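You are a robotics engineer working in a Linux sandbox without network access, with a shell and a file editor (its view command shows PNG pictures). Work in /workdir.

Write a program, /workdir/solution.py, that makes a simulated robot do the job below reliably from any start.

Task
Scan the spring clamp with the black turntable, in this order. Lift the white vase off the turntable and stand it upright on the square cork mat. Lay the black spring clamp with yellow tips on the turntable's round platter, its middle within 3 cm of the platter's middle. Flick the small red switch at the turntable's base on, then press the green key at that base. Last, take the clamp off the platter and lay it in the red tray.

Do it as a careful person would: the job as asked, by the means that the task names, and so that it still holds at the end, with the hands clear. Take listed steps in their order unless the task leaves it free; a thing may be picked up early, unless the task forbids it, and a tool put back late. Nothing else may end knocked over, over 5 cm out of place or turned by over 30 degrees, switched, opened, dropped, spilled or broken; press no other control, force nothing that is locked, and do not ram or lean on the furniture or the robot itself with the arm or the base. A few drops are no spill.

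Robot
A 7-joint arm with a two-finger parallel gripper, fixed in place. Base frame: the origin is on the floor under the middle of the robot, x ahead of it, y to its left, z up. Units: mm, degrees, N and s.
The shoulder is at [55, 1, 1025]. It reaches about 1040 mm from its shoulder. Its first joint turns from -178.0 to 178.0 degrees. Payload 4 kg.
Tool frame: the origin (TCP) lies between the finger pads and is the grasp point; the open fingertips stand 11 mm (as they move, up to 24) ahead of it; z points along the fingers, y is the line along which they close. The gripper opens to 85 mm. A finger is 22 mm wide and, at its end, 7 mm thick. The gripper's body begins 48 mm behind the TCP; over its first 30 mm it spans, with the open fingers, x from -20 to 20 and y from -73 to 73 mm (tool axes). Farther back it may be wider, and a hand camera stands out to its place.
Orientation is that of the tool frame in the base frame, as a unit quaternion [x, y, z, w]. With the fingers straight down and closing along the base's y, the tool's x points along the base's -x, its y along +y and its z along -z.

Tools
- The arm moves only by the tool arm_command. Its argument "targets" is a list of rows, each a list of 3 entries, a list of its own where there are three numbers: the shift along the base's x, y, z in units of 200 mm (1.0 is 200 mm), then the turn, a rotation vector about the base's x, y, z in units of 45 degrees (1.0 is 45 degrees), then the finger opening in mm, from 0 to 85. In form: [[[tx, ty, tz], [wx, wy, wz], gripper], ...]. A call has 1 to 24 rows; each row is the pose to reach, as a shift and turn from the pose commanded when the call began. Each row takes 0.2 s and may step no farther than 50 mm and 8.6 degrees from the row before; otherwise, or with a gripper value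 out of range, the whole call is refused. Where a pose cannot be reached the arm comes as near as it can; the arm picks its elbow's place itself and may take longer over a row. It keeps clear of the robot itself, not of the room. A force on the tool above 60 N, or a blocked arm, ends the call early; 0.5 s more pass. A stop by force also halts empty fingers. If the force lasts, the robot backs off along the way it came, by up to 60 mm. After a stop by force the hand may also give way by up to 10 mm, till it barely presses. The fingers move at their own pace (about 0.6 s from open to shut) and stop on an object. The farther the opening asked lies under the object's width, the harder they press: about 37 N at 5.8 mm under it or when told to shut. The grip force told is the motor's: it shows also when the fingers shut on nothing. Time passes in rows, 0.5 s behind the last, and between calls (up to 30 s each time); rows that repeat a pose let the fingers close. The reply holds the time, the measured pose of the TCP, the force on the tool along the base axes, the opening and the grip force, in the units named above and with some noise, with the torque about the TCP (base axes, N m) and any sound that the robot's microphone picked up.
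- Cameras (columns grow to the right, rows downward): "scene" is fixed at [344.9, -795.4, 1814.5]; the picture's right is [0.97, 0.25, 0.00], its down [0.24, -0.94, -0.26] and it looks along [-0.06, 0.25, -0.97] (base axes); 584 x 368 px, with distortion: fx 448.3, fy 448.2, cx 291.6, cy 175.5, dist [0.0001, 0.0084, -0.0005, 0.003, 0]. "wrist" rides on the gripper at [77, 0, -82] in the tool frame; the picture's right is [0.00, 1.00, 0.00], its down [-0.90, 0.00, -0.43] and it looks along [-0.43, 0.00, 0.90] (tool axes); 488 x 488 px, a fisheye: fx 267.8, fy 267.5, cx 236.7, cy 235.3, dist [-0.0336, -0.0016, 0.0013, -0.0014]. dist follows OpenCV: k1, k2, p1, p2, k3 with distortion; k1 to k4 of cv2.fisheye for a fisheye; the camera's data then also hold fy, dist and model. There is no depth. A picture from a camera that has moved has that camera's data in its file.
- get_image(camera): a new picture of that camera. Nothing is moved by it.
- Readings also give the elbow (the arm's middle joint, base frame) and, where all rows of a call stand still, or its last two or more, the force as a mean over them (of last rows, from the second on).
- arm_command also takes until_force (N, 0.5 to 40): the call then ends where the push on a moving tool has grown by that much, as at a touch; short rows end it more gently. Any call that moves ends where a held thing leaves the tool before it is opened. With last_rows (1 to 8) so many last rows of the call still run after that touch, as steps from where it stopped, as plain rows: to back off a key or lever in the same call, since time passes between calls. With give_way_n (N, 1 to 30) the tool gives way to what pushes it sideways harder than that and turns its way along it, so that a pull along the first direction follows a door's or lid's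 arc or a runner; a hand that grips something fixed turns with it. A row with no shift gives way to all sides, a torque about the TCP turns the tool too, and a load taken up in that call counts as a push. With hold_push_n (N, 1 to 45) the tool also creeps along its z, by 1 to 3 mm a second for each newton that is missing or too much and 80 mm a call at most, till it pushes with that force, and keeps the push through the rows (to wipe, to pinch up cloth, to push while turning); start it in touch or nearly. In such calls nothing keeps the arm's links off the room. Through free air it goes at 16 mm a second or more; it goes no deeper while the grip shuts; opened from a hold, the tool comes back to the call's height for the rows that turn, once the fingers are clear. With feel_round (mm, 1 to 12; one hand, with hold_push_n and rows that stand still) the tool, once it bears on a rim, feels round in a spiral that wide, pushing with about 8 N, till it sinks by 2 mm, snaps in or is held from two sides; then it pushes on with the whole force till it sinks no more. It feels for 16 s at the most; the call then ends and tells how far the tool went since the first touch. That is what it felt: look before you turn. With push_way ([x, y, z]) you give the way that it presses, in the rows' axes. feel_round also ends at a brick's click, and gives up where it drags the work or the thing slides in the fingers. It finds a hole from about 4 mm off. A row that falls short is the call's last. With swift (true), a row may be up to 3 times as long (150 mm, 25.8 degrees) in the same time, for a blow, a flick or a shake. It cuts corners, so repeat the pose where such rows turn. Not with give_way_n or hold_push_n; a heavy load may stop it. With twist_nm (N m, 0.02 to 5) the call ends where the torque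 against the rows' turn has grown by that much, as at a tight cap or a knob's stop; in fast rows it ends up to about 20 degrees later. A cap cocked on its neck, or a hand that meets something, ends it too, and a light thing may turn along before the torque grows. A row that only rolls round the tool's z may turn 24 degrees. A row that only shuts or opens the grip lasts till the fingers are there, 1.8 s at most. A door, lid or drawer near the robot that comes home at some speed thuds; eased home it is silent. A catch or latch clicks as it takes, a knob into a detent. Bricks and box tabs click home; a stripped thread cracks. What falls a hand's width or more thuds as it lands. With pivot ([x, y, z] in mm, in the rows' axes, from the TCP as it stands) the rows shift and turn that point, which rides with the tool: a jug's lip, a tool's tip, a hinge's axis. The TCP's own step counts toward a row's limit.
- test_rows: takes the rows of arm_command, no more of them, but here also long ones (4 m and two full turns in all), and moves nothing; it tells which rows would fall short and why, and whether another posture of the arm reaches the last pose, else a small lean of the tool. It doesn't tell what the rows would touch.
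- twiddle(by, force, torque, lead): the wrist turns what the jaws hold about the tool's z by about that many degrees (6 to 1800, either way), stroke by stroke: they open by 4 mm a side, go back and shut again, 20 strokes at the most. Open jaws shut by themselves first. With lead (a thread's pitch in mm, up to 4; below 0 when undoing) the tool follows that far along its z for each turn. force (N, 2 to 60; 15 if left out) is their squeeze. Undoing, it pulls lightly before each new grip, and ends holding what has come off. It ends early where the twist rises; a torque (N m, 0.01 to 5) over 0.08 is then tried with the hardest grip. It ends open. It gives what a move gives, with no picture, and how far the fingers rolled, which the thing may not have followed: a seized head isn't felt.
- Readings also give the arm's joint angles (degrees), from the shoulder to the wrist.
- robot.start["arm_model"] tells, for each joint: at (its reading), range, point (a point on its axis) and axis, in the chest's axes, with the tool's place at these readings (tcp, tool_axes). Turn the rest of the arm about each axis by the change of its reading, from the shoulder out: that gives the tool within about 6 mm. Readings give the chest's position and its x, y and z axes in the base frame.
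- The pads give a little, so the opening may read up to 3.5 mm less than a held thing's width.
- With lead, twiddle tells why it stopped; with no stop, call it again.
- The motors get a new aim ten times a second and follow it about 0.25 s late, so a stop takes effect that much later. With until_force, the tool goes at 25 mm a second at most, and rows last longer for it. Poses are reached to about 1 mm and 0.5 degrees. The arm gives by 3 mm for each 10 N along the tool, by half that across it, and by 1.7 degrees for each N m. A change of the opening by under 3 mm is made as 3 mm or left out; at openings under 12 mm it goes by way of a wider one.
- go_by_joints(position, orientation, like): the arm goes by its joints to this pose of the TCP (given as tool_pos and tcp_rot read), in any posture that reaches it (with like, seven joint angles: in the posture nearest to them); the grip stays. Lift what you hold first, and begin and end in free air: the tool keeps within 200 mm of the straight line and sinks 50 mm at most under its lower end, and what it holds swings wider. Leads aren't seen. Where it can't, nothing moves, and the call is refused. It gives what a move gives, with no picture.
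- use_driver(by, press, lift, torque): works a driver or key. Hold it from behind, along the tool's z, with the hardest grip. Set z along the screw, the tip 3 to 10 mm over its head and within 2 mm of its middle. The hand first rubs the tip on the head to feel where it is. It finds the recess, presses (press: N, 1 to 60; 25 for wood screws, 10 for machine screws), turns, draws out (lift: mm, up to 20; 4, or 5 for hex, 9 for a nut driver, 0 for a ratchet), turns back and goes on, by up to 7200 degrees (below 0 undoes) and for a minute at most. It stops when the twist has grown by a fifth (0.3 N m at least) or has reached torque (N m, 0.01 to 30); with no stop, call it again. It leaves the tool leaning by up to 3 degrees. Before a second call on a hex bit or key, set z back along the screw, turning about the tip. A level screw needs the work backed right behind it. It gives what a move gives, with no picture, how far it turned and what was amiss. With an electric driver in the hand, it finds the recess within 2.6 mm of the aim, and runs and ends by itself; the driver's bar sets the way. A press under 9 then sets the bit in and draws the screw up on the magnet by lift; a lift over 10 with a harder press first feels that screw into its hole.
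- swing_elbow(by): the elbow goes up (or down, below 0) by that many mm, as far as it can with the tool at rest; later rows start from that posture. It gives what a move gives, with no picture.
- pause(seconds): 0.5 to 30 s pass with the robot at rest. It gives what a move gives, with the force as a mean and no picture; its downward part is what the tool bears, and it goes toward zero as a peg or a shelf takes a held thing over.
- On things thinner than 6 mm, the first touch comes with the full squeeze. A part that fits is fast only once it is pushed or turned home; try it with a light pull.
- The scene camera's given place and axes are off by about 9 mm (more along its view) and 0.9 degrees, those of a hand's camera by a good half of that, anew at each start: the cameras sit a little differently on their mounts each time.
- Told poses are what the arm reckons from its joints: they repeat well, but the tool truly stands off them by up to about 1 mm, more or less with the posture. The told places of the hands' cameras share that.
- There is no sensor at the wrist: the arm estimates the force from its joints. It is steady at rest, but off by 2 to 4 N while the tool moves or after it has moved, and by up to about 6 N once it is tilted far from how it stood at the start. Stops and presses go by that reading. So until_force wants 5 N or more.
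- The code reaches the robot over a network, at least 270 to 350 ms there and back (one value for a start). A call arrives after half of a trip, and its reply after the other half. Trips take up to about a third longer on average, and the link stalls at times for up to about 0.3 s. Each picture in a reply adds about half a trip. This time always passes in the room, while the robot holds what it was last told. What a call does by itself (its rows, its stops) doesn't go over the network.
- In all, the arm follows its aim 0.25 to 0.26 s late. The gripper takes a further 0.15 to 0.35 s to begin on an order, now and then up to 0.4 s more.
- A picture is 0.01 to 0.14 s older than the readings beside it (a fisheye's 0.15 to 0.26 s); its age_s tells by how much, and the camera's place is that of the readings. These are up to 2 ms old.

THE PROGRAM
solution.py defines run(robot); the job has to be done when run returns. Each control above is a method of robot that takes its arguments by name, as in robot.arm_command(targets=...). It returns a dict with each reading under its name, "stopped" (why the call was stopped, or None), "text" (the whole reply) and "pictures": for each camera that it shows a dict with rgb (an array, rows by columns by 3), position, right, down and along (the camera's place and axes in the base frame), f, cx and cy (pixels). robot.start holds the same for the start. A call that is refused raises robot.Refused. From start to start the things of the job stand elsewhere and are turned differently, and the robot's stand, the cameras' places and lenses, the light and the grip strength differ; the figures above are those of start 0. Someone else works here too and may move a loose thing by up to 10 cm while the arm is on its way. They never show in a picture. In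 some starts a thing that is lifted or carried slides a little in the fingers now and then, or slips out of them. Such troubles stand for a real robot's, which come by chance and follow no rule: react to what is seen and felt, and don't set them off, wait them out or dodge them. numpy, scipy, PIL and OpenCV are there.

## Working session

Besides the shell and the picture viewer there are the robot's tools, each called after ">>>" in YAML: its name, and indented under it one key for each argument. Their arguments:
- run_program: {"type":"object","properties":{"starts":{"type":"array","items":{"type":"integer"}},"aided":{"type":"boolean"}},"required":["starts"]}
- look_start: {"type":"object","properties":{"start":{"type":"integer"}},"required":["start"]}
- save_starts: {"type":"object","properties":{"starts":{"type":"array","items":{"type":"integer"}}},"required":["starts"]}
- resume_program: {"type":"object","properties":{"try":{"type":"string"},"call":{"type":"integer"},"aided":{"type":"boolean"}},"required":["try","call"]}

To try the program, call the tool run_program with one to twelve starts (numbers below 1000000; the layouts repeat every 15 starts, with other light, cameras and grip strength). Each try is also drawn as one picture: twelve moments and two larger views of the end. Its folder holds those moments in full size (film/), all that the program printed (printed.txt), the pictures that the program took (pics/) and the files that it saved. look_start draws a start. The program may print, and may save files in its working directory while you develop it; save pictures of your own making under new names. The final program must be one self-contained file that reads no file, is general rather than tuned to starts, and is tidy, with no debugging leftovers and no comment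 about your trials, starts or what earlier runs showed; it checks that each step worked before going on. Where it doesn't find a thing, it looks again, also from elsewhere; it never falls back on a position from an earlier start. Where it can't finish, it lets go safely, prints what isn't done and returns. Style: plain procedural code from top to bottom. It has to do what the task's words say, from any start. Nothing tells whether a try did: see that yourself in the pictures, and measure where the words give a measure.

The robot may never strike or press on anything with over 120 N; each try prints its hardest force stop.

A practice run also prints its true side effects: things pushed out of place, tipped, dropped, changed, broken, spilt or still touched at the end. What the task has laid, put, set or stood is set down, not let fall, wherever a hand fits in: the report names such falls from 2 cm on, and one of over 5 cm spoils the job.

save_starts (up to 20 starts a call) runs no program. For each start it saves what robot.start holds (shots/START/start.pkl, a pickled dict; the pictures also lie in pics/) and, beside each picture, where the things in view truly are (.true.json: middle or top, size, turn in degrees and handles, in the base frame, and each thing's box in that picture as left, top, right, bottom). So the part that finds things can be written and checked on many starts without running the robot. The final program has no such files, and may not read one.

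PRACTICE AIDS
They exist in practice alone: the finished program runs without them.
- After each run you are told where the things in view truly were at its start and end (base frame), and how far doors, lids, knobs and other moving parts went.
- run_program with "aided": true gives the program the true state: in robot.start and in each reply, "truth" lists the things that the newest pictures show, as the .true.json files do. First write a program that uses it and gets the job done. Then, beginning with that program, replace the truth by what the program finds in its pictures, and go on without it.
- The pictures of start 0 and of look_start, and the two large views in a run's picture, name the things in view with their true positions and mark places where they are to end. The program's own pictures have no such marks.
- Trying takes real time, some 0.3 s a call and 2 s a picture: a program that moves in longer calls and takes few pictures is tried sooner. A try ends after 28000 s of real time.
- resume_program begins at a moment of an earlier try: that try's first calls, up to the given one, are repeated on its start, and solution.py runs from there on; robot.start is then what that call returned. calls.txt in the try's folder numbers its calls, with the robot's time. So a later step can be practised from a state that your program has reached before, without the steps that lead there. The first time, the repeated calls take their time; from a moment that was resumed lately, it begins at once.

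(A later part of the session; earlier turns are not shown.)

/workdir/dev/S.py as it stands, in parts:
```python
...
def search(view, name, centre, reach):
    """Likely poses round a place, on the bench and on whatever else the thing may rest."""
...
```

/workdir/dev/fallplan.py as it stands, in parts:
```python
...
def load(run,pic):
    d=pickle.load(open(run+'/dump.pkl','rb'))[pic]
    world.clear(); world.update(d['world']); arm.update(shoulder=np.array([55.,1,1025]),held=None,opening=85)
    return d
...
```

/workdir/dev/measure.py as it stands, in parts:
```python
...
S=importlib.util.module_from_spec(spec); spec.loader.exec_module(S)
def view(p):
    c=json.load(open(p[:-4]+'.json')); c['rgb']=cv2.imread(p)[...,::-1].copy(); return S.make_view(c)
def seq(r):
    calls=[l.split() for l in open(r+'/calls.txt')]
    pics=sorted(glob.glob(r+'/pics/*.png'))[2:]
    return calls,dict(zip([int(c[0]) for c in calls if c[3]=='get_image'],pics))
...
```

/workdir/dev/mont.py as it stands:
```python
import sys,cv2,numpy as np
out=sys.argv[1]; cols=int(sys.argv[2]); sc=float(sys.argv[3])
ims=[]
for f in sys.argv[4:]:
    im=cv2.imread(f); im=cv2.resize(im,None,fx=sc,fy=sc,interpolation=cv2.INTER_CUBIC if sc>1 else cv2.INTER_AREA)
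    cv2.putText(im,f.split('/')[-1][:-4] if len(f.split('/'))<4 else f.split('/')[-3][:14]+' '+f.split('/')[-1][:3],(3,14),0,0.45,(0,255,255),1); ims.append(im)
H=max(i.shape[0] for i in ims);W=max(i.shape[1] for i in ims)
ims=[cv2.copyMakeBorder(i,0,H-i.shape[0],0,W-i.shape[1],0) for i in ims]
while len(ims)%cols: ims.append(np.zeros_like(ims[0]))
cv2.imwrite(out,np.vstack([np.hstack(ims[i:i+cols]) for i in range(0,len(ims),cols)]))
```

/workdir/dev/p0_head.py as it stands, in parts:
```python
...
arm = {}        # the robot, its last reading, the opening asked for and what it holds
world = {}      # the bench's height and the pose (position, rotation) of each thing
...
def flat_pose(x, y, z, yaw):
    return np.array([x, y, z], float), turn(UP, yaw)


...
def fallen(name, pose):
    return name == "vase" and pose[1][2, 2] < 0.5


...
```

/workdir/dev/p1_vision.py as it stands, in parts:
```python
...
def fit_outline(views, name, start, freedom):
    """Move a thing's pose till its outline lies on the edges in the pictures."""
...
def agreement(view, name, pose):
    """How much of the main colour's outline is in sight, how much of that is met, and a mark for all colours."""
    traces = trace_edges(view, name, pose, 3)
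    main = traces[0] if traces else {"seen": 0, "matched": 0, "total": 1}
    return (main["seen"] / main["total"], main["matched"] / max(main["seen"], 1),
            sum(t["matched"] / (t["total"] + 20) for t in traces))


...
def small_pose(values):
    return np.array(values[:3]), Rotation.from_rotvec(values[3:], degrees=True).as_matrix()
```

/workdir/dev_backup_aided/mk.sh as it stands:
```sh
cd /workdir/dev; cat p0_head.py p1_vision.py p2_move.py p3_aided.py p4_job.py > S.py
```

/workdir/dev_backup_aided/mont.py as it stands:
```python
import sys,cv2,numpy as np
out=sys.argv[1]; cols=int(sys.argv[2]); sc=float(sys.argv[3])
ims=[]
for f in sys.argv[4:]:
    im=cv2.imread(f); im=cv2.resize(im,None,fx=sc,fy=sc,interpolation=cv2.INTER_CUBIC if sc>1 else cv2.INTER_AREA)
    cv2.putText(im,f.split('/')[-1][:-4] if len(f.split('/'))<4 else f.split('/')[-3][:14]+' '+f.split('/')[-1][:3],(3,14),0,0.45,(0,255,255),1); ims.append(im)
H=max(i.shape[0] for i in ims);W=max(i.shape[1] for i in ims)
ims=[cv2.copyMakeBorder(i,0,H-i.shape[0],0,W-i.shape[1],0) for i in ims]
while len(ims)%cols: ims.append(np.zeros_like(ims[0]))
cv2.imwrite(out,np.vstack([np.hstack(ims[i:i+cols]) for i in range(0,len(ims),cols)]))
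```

View /workdir/runs/031_start123/film.png

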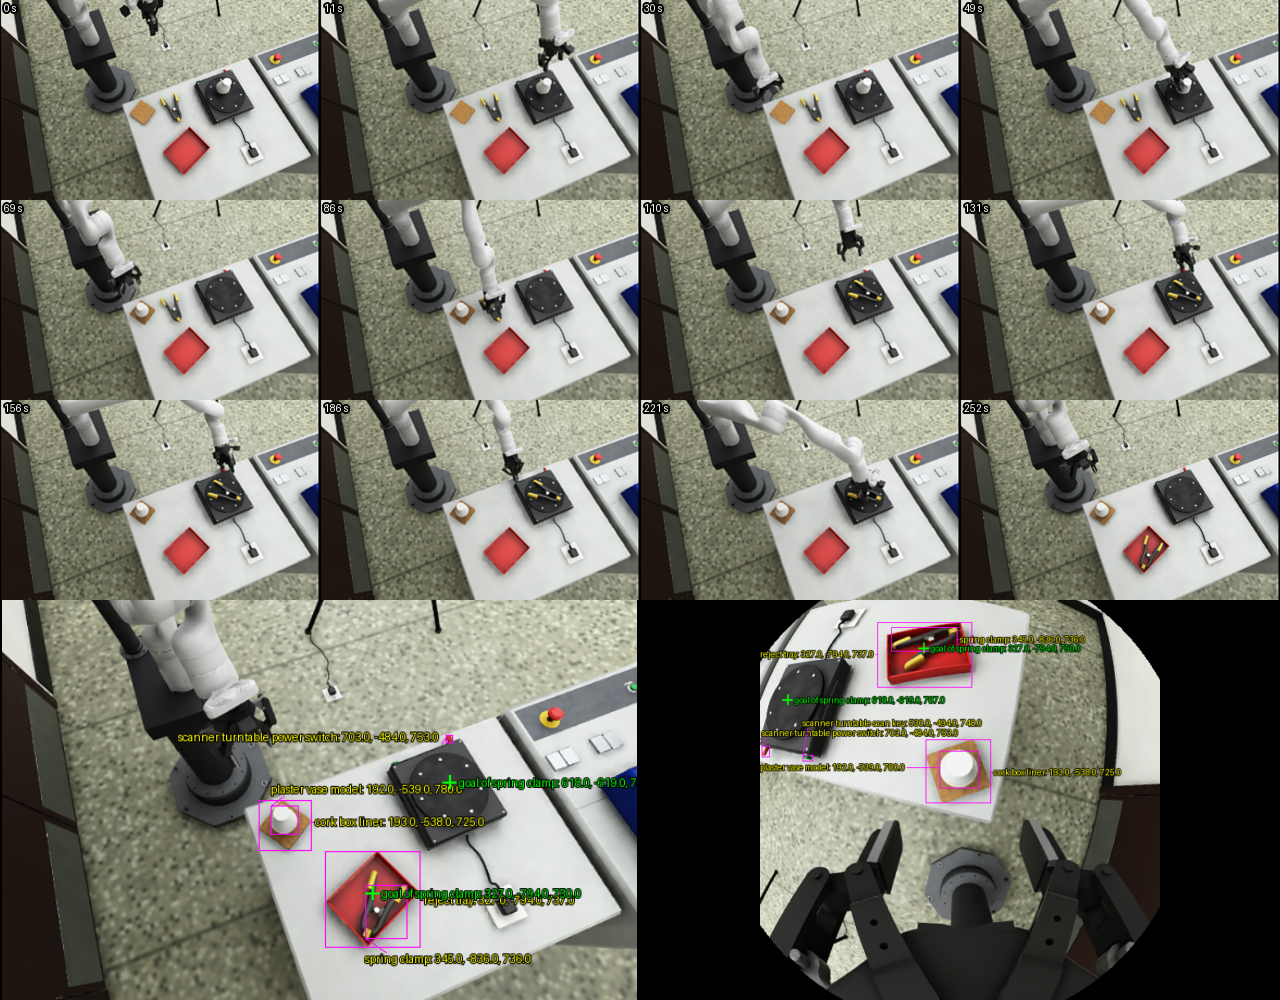

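View /tmp/s115b.png

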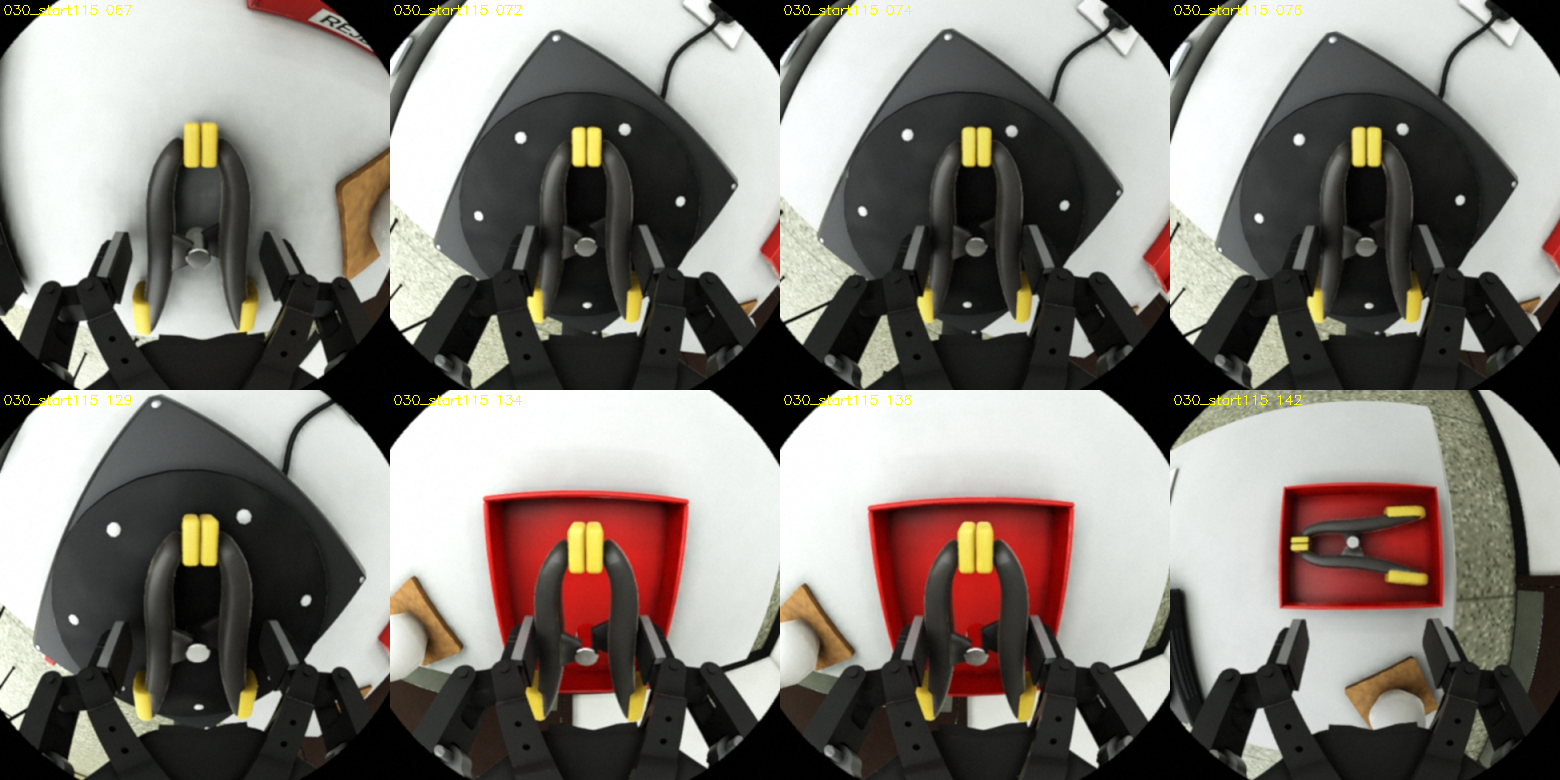

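```bash
cd /workdir && python3 - <<'E'
import sys,os; sys.path.insert(0,'dev'); sys.argv=sys.argv[:1]
from measure import seq
L=[]
for s,(a,b) in {117:(42,64),122:(26,42),123:(55,93)}.items():
    c,P=seq(f'runs/031_start{s}'); K=[k for k in sorted(P) if a<=k<=b]
    print(s,[(k,P[k].split('/')[-1][:3]) for k in K])
    print('   ',' '.join(f"{x[0]}:{x[1]}{'I' if x[3]=='get_image' else ''}" for x in c[a-1:b]))
    os.system(f'python3 dev/mont.py /tmp/s{s}.png 4 0.8 '+' '.join(P[k] for k in K))
c,P=seq('runs/031_start119'); K=[k for k in sorted(P) if k<=34]
os.system('python3 dev/mont.py /tmp/s119.png 6 0.5 '+' '.join(P[k] for k in K))
E
```

```text
117 [(43, '055'), (51, '066'), (54, '070'), (56, '072'), (58, '075'), (62, '080')]
    42:84.8 43:85.2I 44:88.0 45:89.9 46:92.2 47:94.0 48:96.5 49:98.7 50:100.5 51:100.8I 52:104.1 53:106.4 54:106.7I 55:109.9 56:110.3I 57:113.4 58:113.8I 59:116.3 60:118.1 61:122.0 62:122.3I 63:127.2 64:129.2
122 [(26, '033'), (31, '040'), (39, '051'), (41, '053')]
    26:53.0I 27:55.8 28:57.8 29:63.5 30:64.9 31:65.2I 32:69.1 33:71.0 34:72.6 35:74.4 36:76.8 37:79.2 38:82.3 39:82.7I 40:85.2 41:85.6I 42:88.3
123 [(55, '071'), (74, '095'), (89, '114'), (92, '117')]
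    55:109.7I 56:113.7 57:116.8 58:119.2 59:121.1 60:122.5 61:124.0 62:125.4 63:126.8 64:128.3 65:129.7 66:131.2 67:132.6 68:134.6 69:136.6 70:138.9 71:140.6 72:142.4 73:146.1 74:146.4I 75:150.5 76:153.5 77:155.9 78:157.8 79:159.2 80:160.6 81:162.1 82:163.5 83:165.0 84:166.3 85:168.0 86:169.6 87:171.5 88:175.2 89:175.5I 90:178.7 91:180.4 92:180.7I 93:184.1
```

View /tmp/ends031.png

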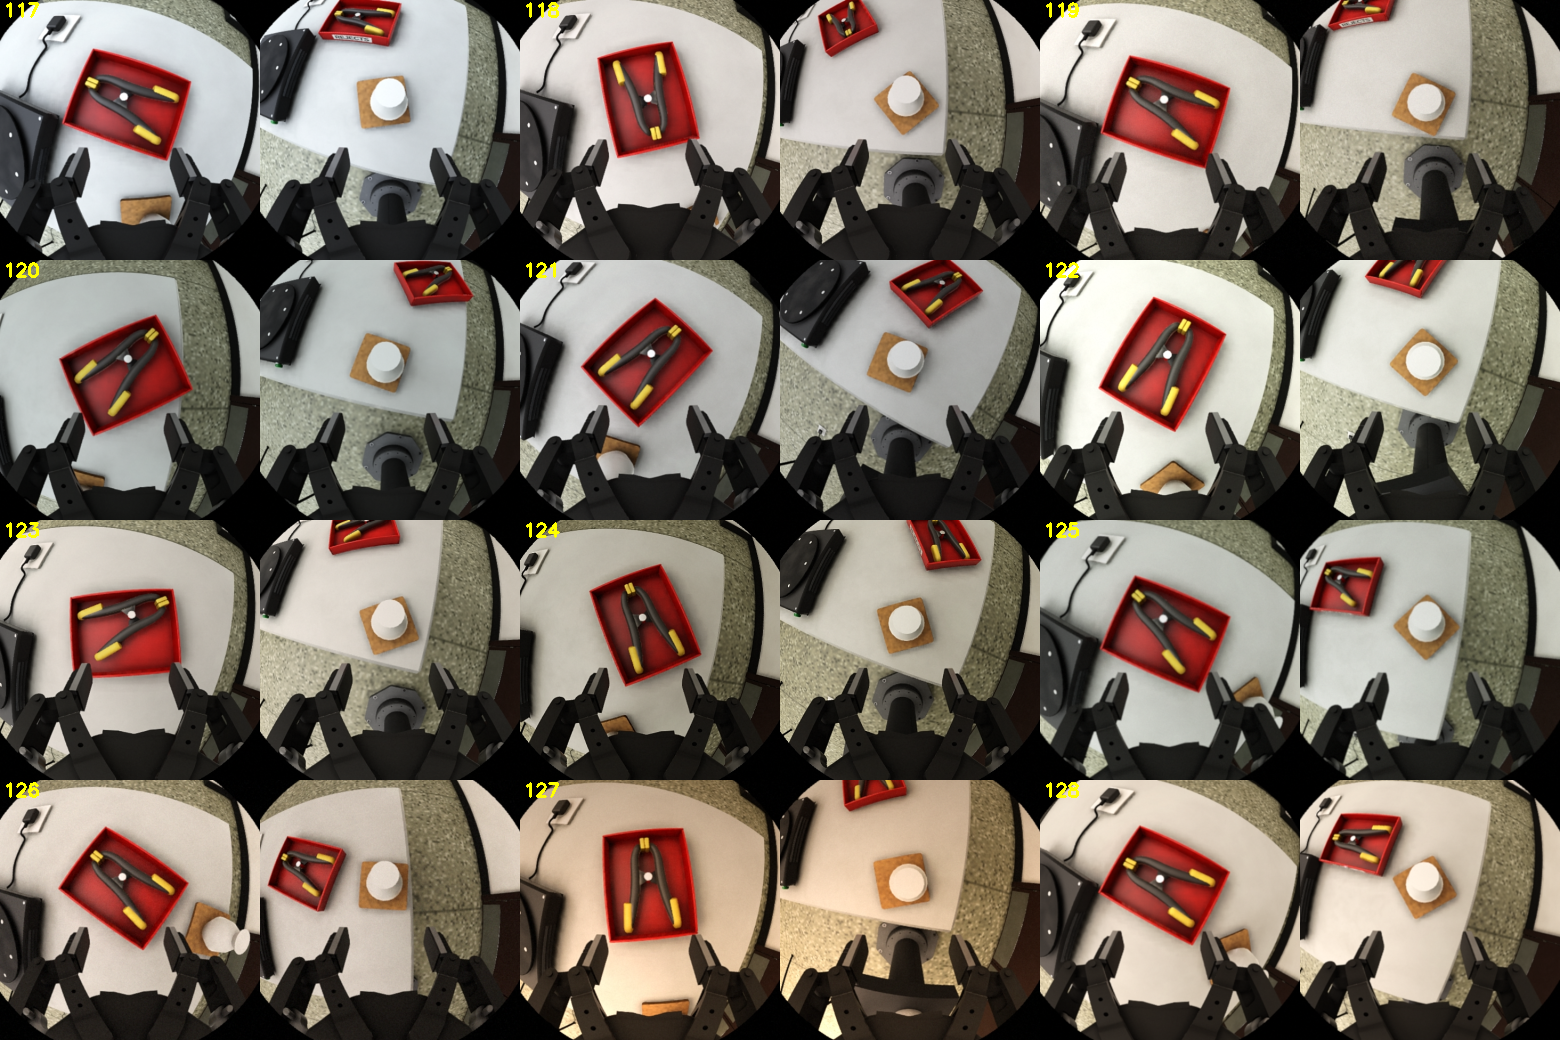

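View /tmp/ends030.png

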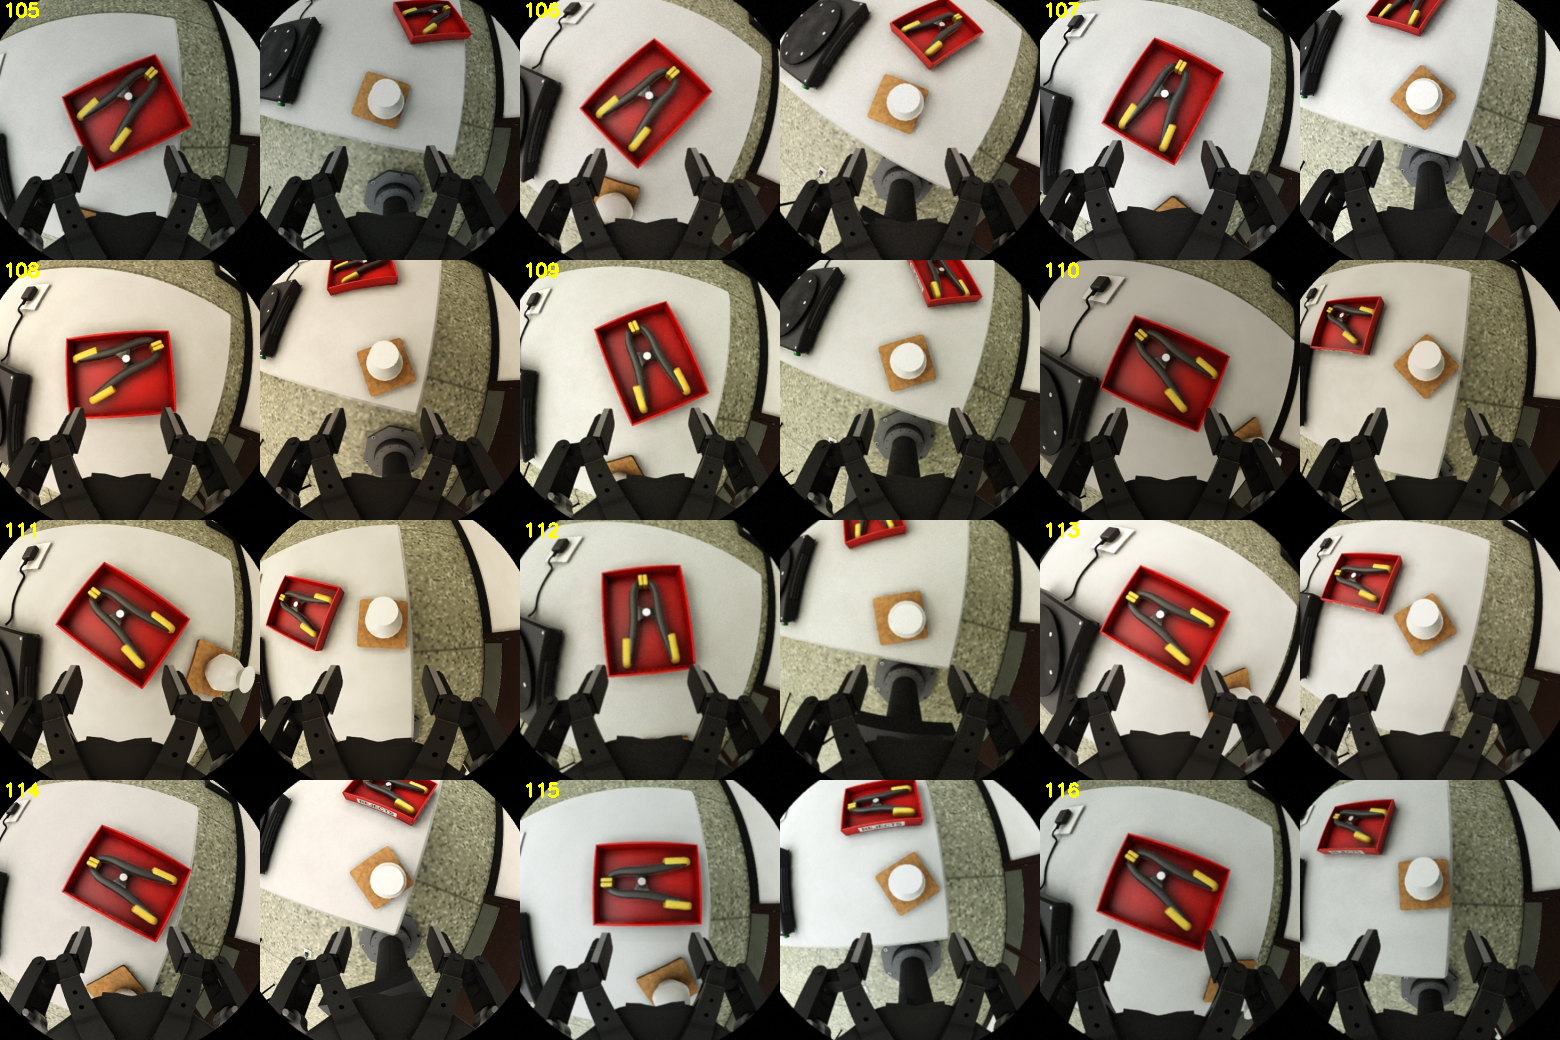

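View /tmp/s117.png

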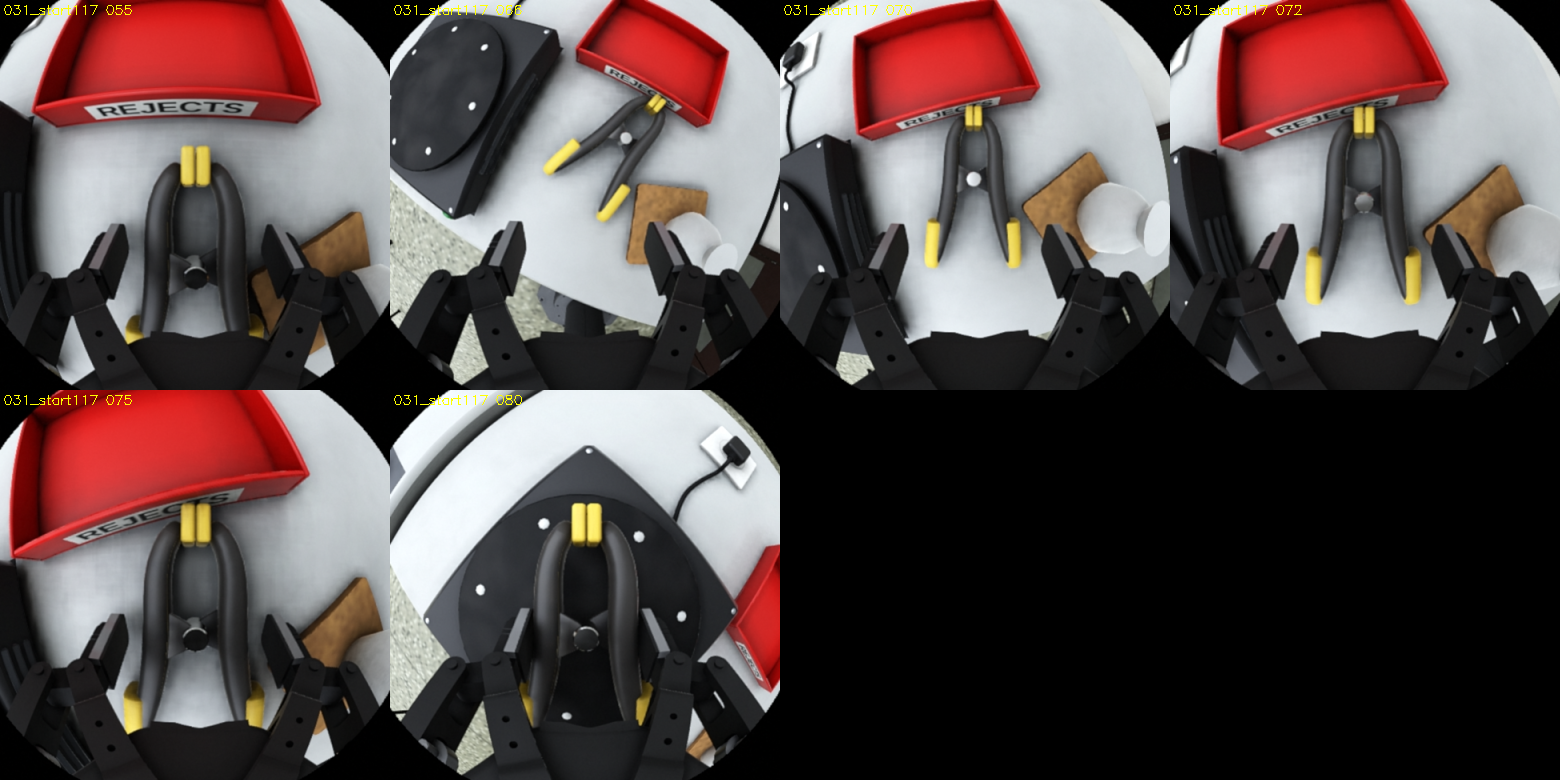

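View /tmp/s123.png

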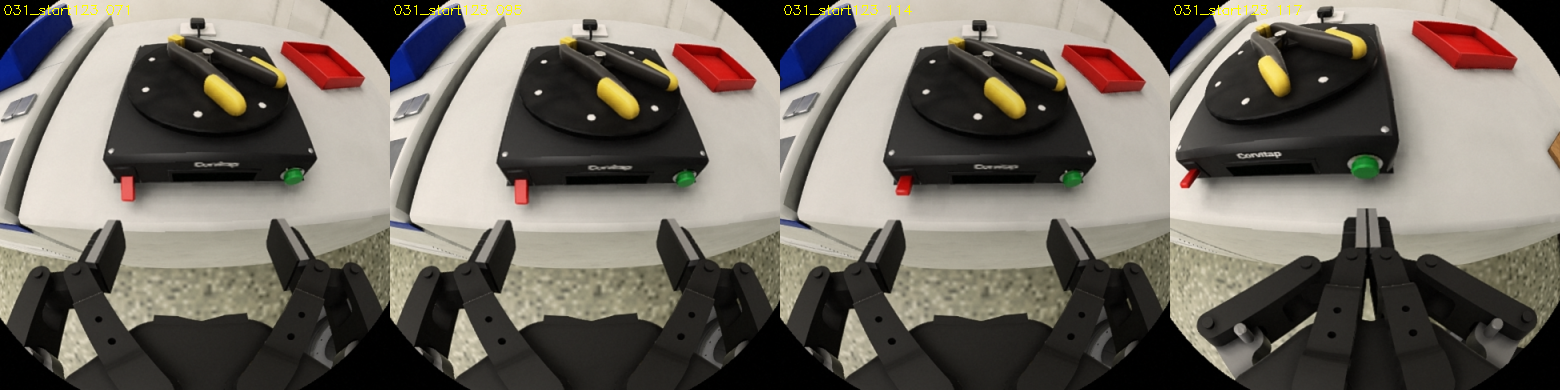

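View /tmp/s122.png

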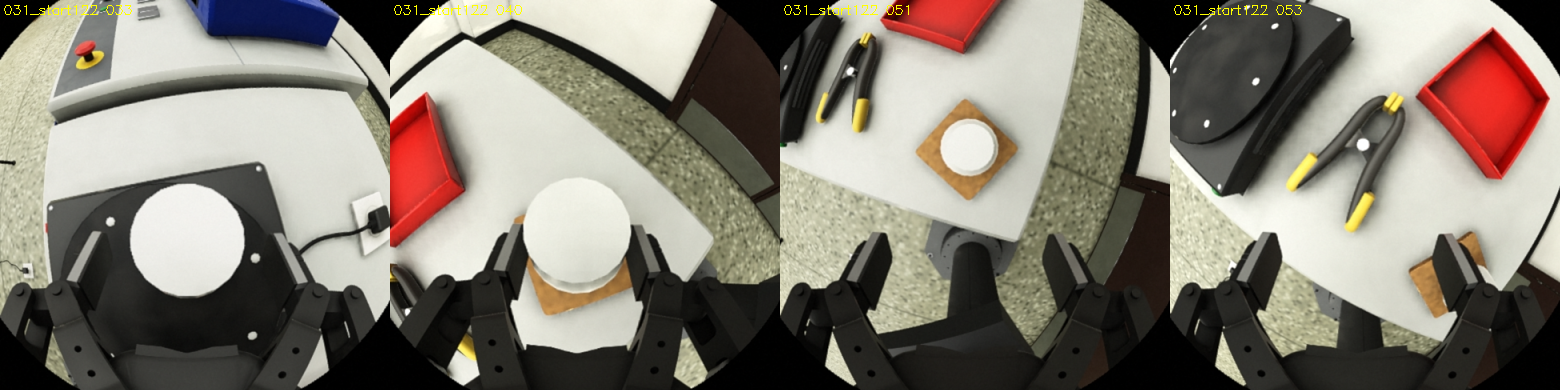

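View /tmp/s119.png

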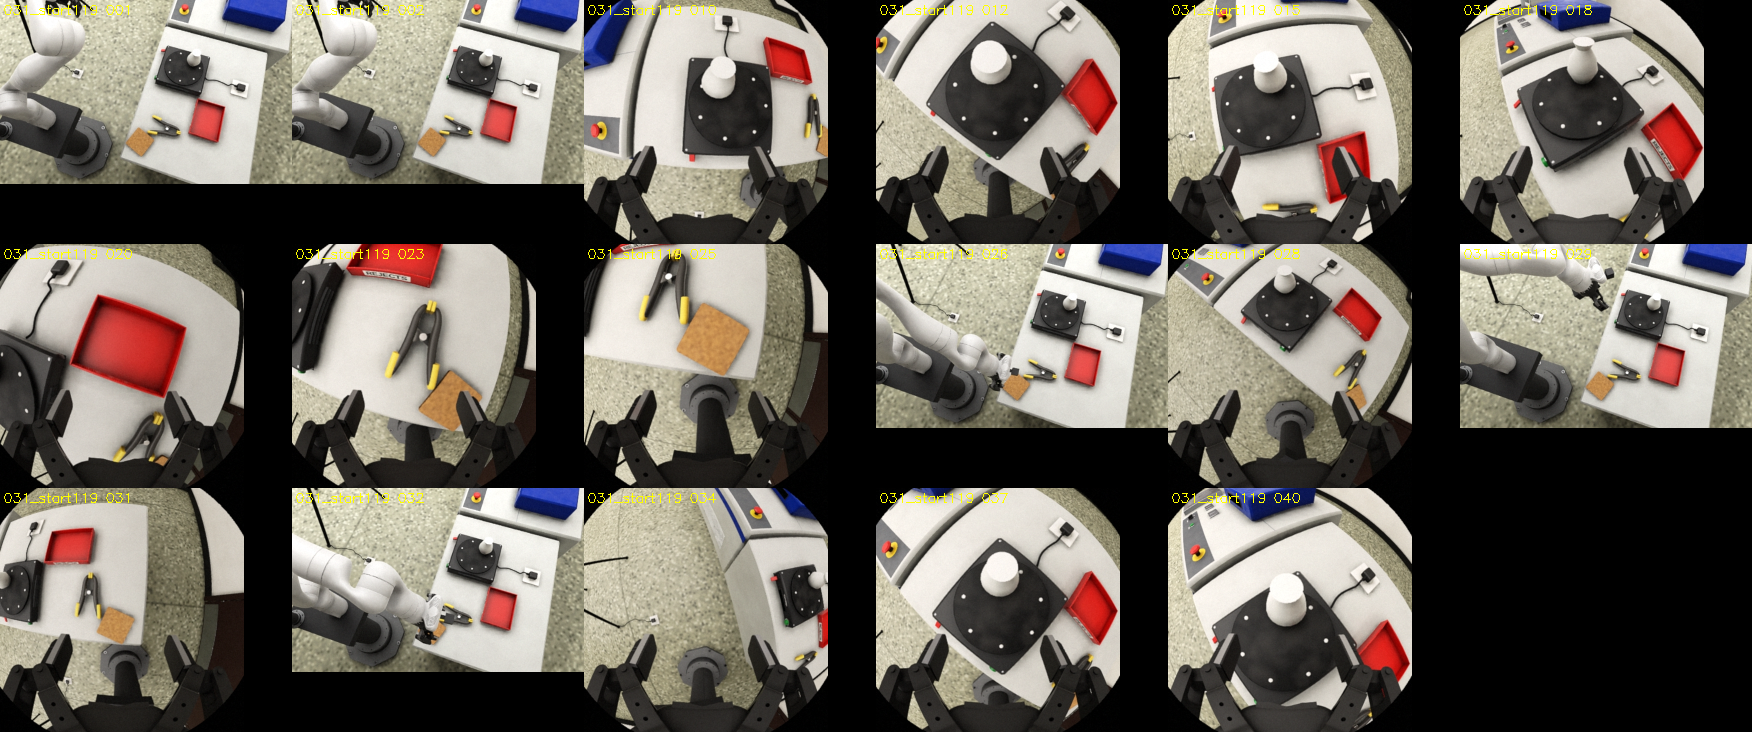

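```bash
cd /workdir && cat dev/mk.sh && cat dev/p9_debug.py && sed -n 355,392p solution.py && cat dev/ed.py && ls dev shots | head -120
```

```text
cd /workdir/dev; cat p0_head.py p1_vision.py p2_move.py p3_look.py p4_job.py > S.py
if [ "$1" = final ]; then cp S.py ../solution.py; else cat S.py p9_debug.py > ../solution.py; fi
python -m pyflakes S.py 2>/dev/null; python -c "import sys; sys.path.insert(0,'/workdir'); import solution"


# ================================================================ DEBUG (practice builds only)
import pickle, time as _time
_NAMES = dict(vase='plaster vase model', mat='cork box liner', clamp='spring clamp', tray='reject tray', turntable='scanner platter')
_D = dict(dump=[], truth=None, depth=0)
def log(*a):
    print('%6.1f' % arm['reading']['time'], ' ' * _D['depth'], *a, file=open('log.txt', 'a'))
def _true(name):
    T = _D['truth'] or []
    for t in T:
        if t['name'] == _NAMES[name]:
            if name == 'turntable':
                tt = [k for k in T if k['name'] == 'scanner turntable']
                return flat_pose(t['top'][0], t['top'][1], 720, (tt[0]['yaw'] if tt else t['yaw']) + 90), 0
            c = np.array(t['centre']); z = t['foot_top_z'][0]
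            if name == 'clamp':
                c = c - 21.8 * heading(t['yaw'] + 90); z = t['centre'][2] - 12
            return flat_pose(c[0], c[1], z, t['yaw']), t['tilt']
def _show(name):
    if name not in world: return 'none'
    p = world[name]; s = '%s yaw %.0f tilt %.0f' % (p[0].round(1), yaw_of(p), np.degrees(np.arccos(min(p[1][2, 2], 1))))
    t = _true(name)
    if t and name == 'vase':
        c = [k for k in _D['truth'] if k['name'] == _NAMES[name]][0]['centre']
        s += ' ERR %s 0.0 tt %s' % ((placed(p, [0, 0, 50]) - c).round(1), t[1])
    elif t: s += ' ERR %s %.1f tt %s' % ((p[0] - t[0][0]).round(1), 0 if name == 'vase' else turn_between(name, yaw_of(p), yaw_of(t[0])), t[1])
    return s
class _Spy:
    def __init__(self, robot): self.robot = robot
    def __getattr__(self, key):
        item = getattr(self.robot, key)
        if key in ('start', 'Refused'): return item
        def call(**kw):
            try: r = item(**kw)
            except self.robot.Refused as e:
                log('REFUSED', key, e); raise
            if key == 'get_image':
                _D['truth'] = r.get('truth')
                pic = dict(r['pictures'][kw['camera']]); pic['rgb'] = cv2.imencode('.jpg', pic['rgb'], [1, 97])[1]
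                _D['dump'].append(dict(cam=pic, truth=r.get('truth'), tool=tool_pose(), width=arm['reading']['width'], held=arm['held'], world=dict(world), error=arm['camera error']))
                log('pic', len(_D['dump']) - 1, kw['camera'])
            else:
                if key != 'arm_command': log('POSTURE', key, np.round(r['joint angles']))
                if r.get('stopped'): log('stop:', r['stopped'][:90], r['wrist_force'], r['tool_pos'], r['width'])
                if 'short' in r['text']: log('SHORT', [l for l in r['text'].split('\n') if 'short' in l][0][-120:], np.round(r['joint angles']))
                if r.get('heard'): log('heard', r['heard'])
            return r
        return call
def _wrap(name, after):
    inner = globals()[name]
    def outer(*a, **k):
        _D['depth'] += 1
        try: r = inner(*a, **k)
        finally: _D['depth'] -= 1
        s = after(r, *a)
        if s: log(name, s)
        return r
    globals()[name] = outer
_wrap('update', lambda r, v, n: '%s %s q%s %s' % (n, 'ok' if r else 'NOTFOUND', np.round(agreement(clear_sight(v, n), n, world[n])[:2], 2), _show(n)))
_wrap('update_grip', lambda r, v: str(r) + ' ' + _show(arm['held'][0]) + ' q%s w %s' % (np.round(agreement(clear_sight(v, arm['held'][0]), arm['held'][0], world[arm['held'][0]])[:2], 2), arm['reading']['width']))
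_wrap('spot', lambda r, v, n, *a: '%s %s %s' % (n, 'ok' if r else 'NOTFOUND', _show(n)))
_wrap('locate', lambda r, n: n + ' ' + _show(n))
_wrap('calibrate', lambda r: '%s %s cam %s' % (r, _show('turntable'), arm['camera error'][0].round(1)))
_wrap('travel', lambda r, g: '%s %s %s elbow z %.0f' % ('ok' if r else 'FAILED', tool_pose()[0].round(), np.round(arm['reading']['joint angles']).astype(int), arm['reading']['elbow'][2]))
_wrap('plan_grasp', lambda r, n, p: '%s %s open %s tilt %.0f twist %.0f room %.0f' % (n, r[0][0].round(), r[1], np.degrees(np.arccos(-r[0][1][2, 2])), wrist_twist(r[0]), hand_clearance(r[0], r[1], obstacles(n, 'turntable') if world[n][0][2] > 770 else obstacles(n))))
_wrap('pick', lambda r, n, p: '%s %s w %s f %s' % (n, 'ok' if r else 'FAILED', arm['reading']['width'], arm['reading']['finger_force']))
_wrap('lower_until_touch', lambda r, g, n: '%s height %.1f lean %.0f force %s' % (n, r, np.degrees(np.arccos(min(1, compose(g, arm['held'][1])[1][2, 2]))), felt_force()))
_wrap('switch_is_on', lambda r, v: str(r))
_wrap('push_key', lambda r: str(r))
_wrap('let_down', lambda r, n: 'LETDOWN ' + n)
_wrap('move', lambda r, *a: '%s %s' % (tool_pose()[0].round(1), felt_force()) if len(a) > 1 and a[1] <= 3 else None)
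_run = run
def run(robot):
    t0 = _time.process_time()
    try: _run(_Spy(robot))
    finally:
        log('END cpu %.0f' % (_time.process_time() - t0))
        pickle.dump(_D['dump'], open('dump.pkl', 'wb'))
    """The smallest turn that takes a thing from one heading to one that looks like the other."""
    period = SYMMETRY[name]
    return np.abs((a - b + period / 2) % period - period / 2)


def rough_poses(view, name, centre, reach, count=5):
    """Likely poses of a thing that stands at the centre's height, from a top view of the picture."""
    cell, half = 4.0, 48
    offsets = np.arange(-reach // cell - half, reach // cell + half + 1) * cell
    grid = np.dstack([*np.meshgrid(offsets, offsets), np.zeros((len(offsets),) * 2)]) + centre
    yaws = np.arange(0, SYMMETRY[name], 10)
    scores = np.zeros((len(yaws), *grid.shape[:2]), np.float32)
    for colour in dict(PARTS[name]):
        parts = [points for shade, points in PARTS[name] if shade == colour]
        pixels = project(view, grid + np.vstack(parts)[:, 2].mean() * UP)
        evidence, shown = sample(view["colours"][colour], pixels) - 0.5, sample(view["visible"], pixels)
        if colour == "white" and shown.any():       # only what is brighter than the bench counts in full
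            evidence -= np.percentile(evidence[shown > 0], 70)
            evidence = np.maximum(evidence, 0.15 * evidence)
        evidence *= shown
        for score, yaw in zip(scores, yaws):
            inside = np.zeros((2 * half + 1,) * 2, np.uint8)
            for points in parts:
                paint(inside, (points @ turn(UP, yaw).T)[:, :2] / cell + half, 1)
            around = cv2.dilate(inside, np.ones((9, 9))) - cv2.dilate(inside, np.ones((3, 3)))
            weight = min(inside.sum() / 80, 1)
            score += weight * cv2.filter2D(evidence, -1, inside / inside.sum() - around / around.sum())
    scores[:, np.linalg.norm(grid - centre, axis=2) > reach] = -9
    poses = []
    for _ in range(count):
        layer, row, column = np.unravel_index(scores.argmax(), scores.shape)
        poses.append(flat_pose(*grid[row, column], yaws[layer]))
        alike = turn_between(name, yaws, yaws[layer]) < 35
        scores[alike, max(row - 6, 0):row + 7, max(column - 6, 0):column + 7] = -9
    return poses


def hidden(faces, points, eye):
H='/workdir/dev/p0_head.py';V='/workdir/dev/p1_vision.py';M='/workdir/dev/p2_move.py';A='/workdir/dev/p3_aided.py';L='/workdir/dev/p3_look.py';J='/workdir/dev/p4_job.py'
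def sub(f,a,b):
    s=open(f).read(); assert s.count(a)>=1,(f,a); open(f,'w').write(s.replace(a,b))
def redef(f,name,new):
    s=open(f).read(); i=s.index('def '+name+'(')
    j=s.find('\n\n\n',i); j=len(s.rstrip()) if j<0 else j
    open(f,'w').write(s[:i]+new.strip('\n')+s[j:])
dev:
S.py
S_022.py
base.py
cal.pkl
cam.py
chk.py
ed.py
fake.py
fallcover.py
fallplan.py
measure.py
mk.sh
mont.py
p0_head.py
p1_vision.py
p2_move.py
p3_aided.py
p3_look.py
p4_job.py
p8_drops.py
p9_debug.py
replay.py
resume.py
solution_010.py
tr.py
x.py

shots:
0
1
10
11
12
13
14
15
16
17
18
19
2
3
4
5
6
7
8
9
```

```bash
cd /workdir && cat > /tmp/v119.py <<'E'
import sys,os,glob; sys.path.insert(0,'/workdir/dev'); sys.argv=sys.argv[:1]
from measure import *
S.world.clear(); S.world['bench']=720.0; S.arm['camera error']=S.small_pose(np.zeros(6))
S.world['turntable']=S.flat_pose(520,-570,720,-90)
for p in sorted(glob.glob('/workdir/runs/031_start119/pics/*.png'))[2:19]:
    v=view(p); out=[]
    for st in S.search(v,'vase',S.world['turntable'][0],140):
        pose=S.fit_outline([v],'vase',st,S.ANY_HEIGHT); a=S.agreement(v,'vase',pose)
        out.append((round(float(np.linalg.norm(pose[0][:2]-[559,-605]))),'F' if S.fallen('vase',pose) else 'U',round(a[0],2),round(a[1],2)))
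    print(p[-13:],sorted(out)[:2],'| best wrong',max([o[3] for o in out if o[0]>25 and o[2]>0.35] or [0]))
E
python3 /tmp/v119.py
```

```text
001_scene.png [(12, 'U', np.float64(1.0), np.float64(0.33)), (80, 'F', np.float64(1.0), np.float64(0.32))] | best wrong 0.57
002_scene.png [(14, 'U', np.float64(1.0), np.float64(0.33)), (80, 'F', np.float64(1.0), np.float64(0.38))] | best wrong 0.64
010_wrist.png [(5, 'U', np.float64(1.0), np.float64(0.97)), (5, 'U', np.float64(1.0), np.float64(0.98))] | best wrong 0.57
012_wrist.png [(3, 'U', np.float64(1.0), np.float64(1.0)), (29, 'F', np.float64(1.0), np.float64(0.34))] | best wrong 0.54
015_wrist.png [(15, 'F', np.float64(1.0), np.float64(0.31)), (15, 'F', np.float64(1.0), np.float64(0.32))] | best wrong 0.4
018_wrist.png [(24, 'U', np.float64(1.0), np.float64(0.34)), (31, 'U', np.float64(1.0), np.float64(0.31))] | best wrong 0.37
020_wrist.png [(40, 'F', np.float64(0.24), np.float64(0.0)), (55, 'U', np.float64(0.15), np.float64(0.0))] | best wrong 0.06
023_wrist.png [(85, 'F', np.float64(0.35), np.float64(0.18)), (104, 'F', np.float64(0.52), np.float64(0.22))] | best wrong 0.39
025_wrist.png [(71, 'F', np.float64(0.0), np.float64(0.0)), (108, 'U', np.float64(0.0), np.float64(0.0))] | best wrong 0
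026_scene.png [(12, 'U', np.float64(1.0), np.float64(0.33)), (81, 'F', np.float64(1.0), np.float64(0.38))] | best wrong 0.55
028_wrist.png [(7, 'U', np.float64(1.0), np.float64(1.0)), (98, 'U', np.float64(1.0), np.float64(0.13))] | best wrong 0.42
029_scene.png [(14, 'U', np.float64(1.0), np.float64(0.28)), (72, 'F', np.float64(1.0), np.float64(0.35))] | best wrong 0.55
031_wrist.png [(68, 'U', np.float64(0.31), np.float64(0.26)), (134, 'U', np.float64(0.25), np.float64(0.19))] | best wrong 0.58
032_scene.png [(13, 'U', np.float64(1.0), np.float64(0.36)), (73, 'F', np.float64(1.0), np.float64(0.35))] | best wrong 0.58
034_wrist.png [(9, 'U', np.float64(0.43), np.float64(0.95)), (9, 'U', np.float64(0.44), np.float64(0.93))] | best wrong 0.85
037_wrist.png [(4, 'U', np.float64(1.0), np.float64(1.0)), (13, 'F', np.float64(1.0), np.float64(0.5))] | best wrong 0.57
040_wrist.png [(6, 'U', np.float64(1.0), np.float64(1.0)), (33, 'F', np.float64(1.0), np.float64(0.44))] | best wrong 0.53
```

```bash
cd /workdir && nproc && ls shots/3 shots/3/pics && python3 - <<'E'
import json,glob
for f in glob.glob('/workdir/shots/3/pics/*scene*.true.json'): print(json.dumps(json.load(open(f)))[:1500])
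E
ls -d runs/*/ | sed 's/_start.*//' | sort | uniq -c | tr '\n' ' '; sh dev/mk.sh; md5sum dev/S.py
```

```text
2
shots/3:
pics
start.pkl

shots/3/pics:
000_scene.json
000_scene.png
000_scene.true.json
000_wrist.json
000_wrist.png
000_wrist.true.json
{"time_s": 0.0, "things": [{"name": "plaster vase model", "centre": [611.0, -593.0, 837.0], "size": [68.0, 68.0, 100.0], "yaw": -157.0, "tilt": 0, "foot_top_z": [787.0, 887.0], "box": [393, 160, 421, 186]}, {"name": "cork box liner", "centre": [193.0, -538.0, 725.0], "size": [100.0, 100.0, 10.0], "yaw": -57.0, "tilt": 0, "foot_top_z": [720.0, 730.0], "box": [224, 167, 273, 216]}, {"name": "spring clamp", "centre": [374.0, -582.0, 732.0], "size": [152.0, 43.0, 23.0], "yaw": -90.0, "tilt": 2, "foot_top_z": [719.0, 746.0], "handles": [[352.0, -545.0, 731.0]], "box": [306, 164, 320, 221]}, {"name": "scanner platter", "top": [620.0, -620.0, 787.0], "size": [140.0, 140.0], "yaw": 180.0}, {"name": "scanner turntable power switch", "centre": [708.0, -488.0, 742.0], "handles": [[708.0, -480.0, 738.0]], "moves": "turns", "axis": [1.0, 0.0, 0.0], "pivot": [708.0, -500.0, 747.0], "now": -0.0, "shut_open": [0.0, 50.0], "box": [421, 130, 427, 138]}, {"name": "scanner turntable scan key", "centre": [535.0, -494.0, 748.0], "handles": [[535.0, -490.0, 748.0]], "moves": "slides", "axis": [0.0, -1.0, 0.0], "now": -0.0, "shut_open": [0.0, 4.0]}, {"name": "reject tray", "centre": [327.0, -800.0, 737.0], "size": [180.0, 140.0, 35.0], "yaw": 21.0, "tilt": 0, "foot_top_z": [720.0, 755.0], "box": [274, 234, 360, 317]}]}
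      1 runs/002       1 runs/003       1 runs/004       1 runs/005       4 runs/006       6 runs/007       1 runs/008       2 runs/009      12 runs/010       1 runs/011       1 runs/012       1 runs/013       1 runs/014       1 runs/015       1 runs/016       1 runs/017       1 runs/018       3 runs/019       1 runs/020       1 runs/021      12 runs/022       6 runs/023       1 runs/024       1 runs/025       6 runs/026       1 runs/027       1 runs/028       1 runs/029      12 runs/030      12 runs/031 21df3bb5858d47446a4adb1d25db7f64  dev/S.py
```

>>> run_program:
  starts: [123]
  aided: true

```text
start 123: the program ran to its end; ended at 233 s after 116 calls; force stops 0; side effects: none; picture: runs/032_start123/film.png
truly, at the start (base frame, mm): plaster vase model middle [611.0, -593.0, 837.0], turned -157.0 degrees; cork box liner middle [193.0, -538.0, 725.0], turned -57.0 degrees; spring clamp middle [374.0, -582.0, 732.0], turned -90.0 degrees; scanner platter top [620.0, -620.0, 787.0], turned 180.0 degrees; scanner turntable power switch middle [708.0, -488.0, 742.0], turned to -0.0 degrees (shut 0.0, open 50.0); scanner turntable scan key middle [535.0, -494.0, 748.0], slid to -0.0 (shut 0.0, open 4.0); reject tray middle [327.0, -800.0, 737.0], turned 21.0 degrees
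truly, at the end (base frame, mm): plaster vase model middle [192.0, -538.0, 780.0], turned -113.0 degrees; cork box liner middle [193.0, -538.0, 725.0], turned -57.0 degrees; spring clamp middle [347.0, -836.0, 736.0], turned -137.0 degrees; scanner platter top [620.0, -621.0, 787.0], turned 180.0 degrees; scanner turntable power switch middle [709.0, -488.0, 753.0], turned to 50.0 degrees (shut 0.0, open 50.0); scanner turntable scan key middle [536.0, -494.0, 748.0], slid to -0.0 (shut 0.0, open 4.0); reject tray middle [327.0, -795.0, 737.0], turned 22.0 degrees
truly, parts that move: scanner turntable power switch turns from 0 (shut) to 50 (open) degrees: -0 at the start, -0 to 50 on the way, 50 at the end; scanner turntable scan key slides from 0 (shut) to 4 (open) mm: -0 at the start, -0 to 4 on the way, -0 at the end; scanner turntable platter turns from 0 (shut) to 360 (open) degrees: 0 at the start, -0.3 to 0 on the way, -0.3 at the end; laser welder emergency stop slides from 0 (shut) to 8 (open) mm: 0 at the start, 0 to 0 on the way, 0 at the end
Done: the vase stands on the mat, the clamp was scanned and lies in the tray.
```

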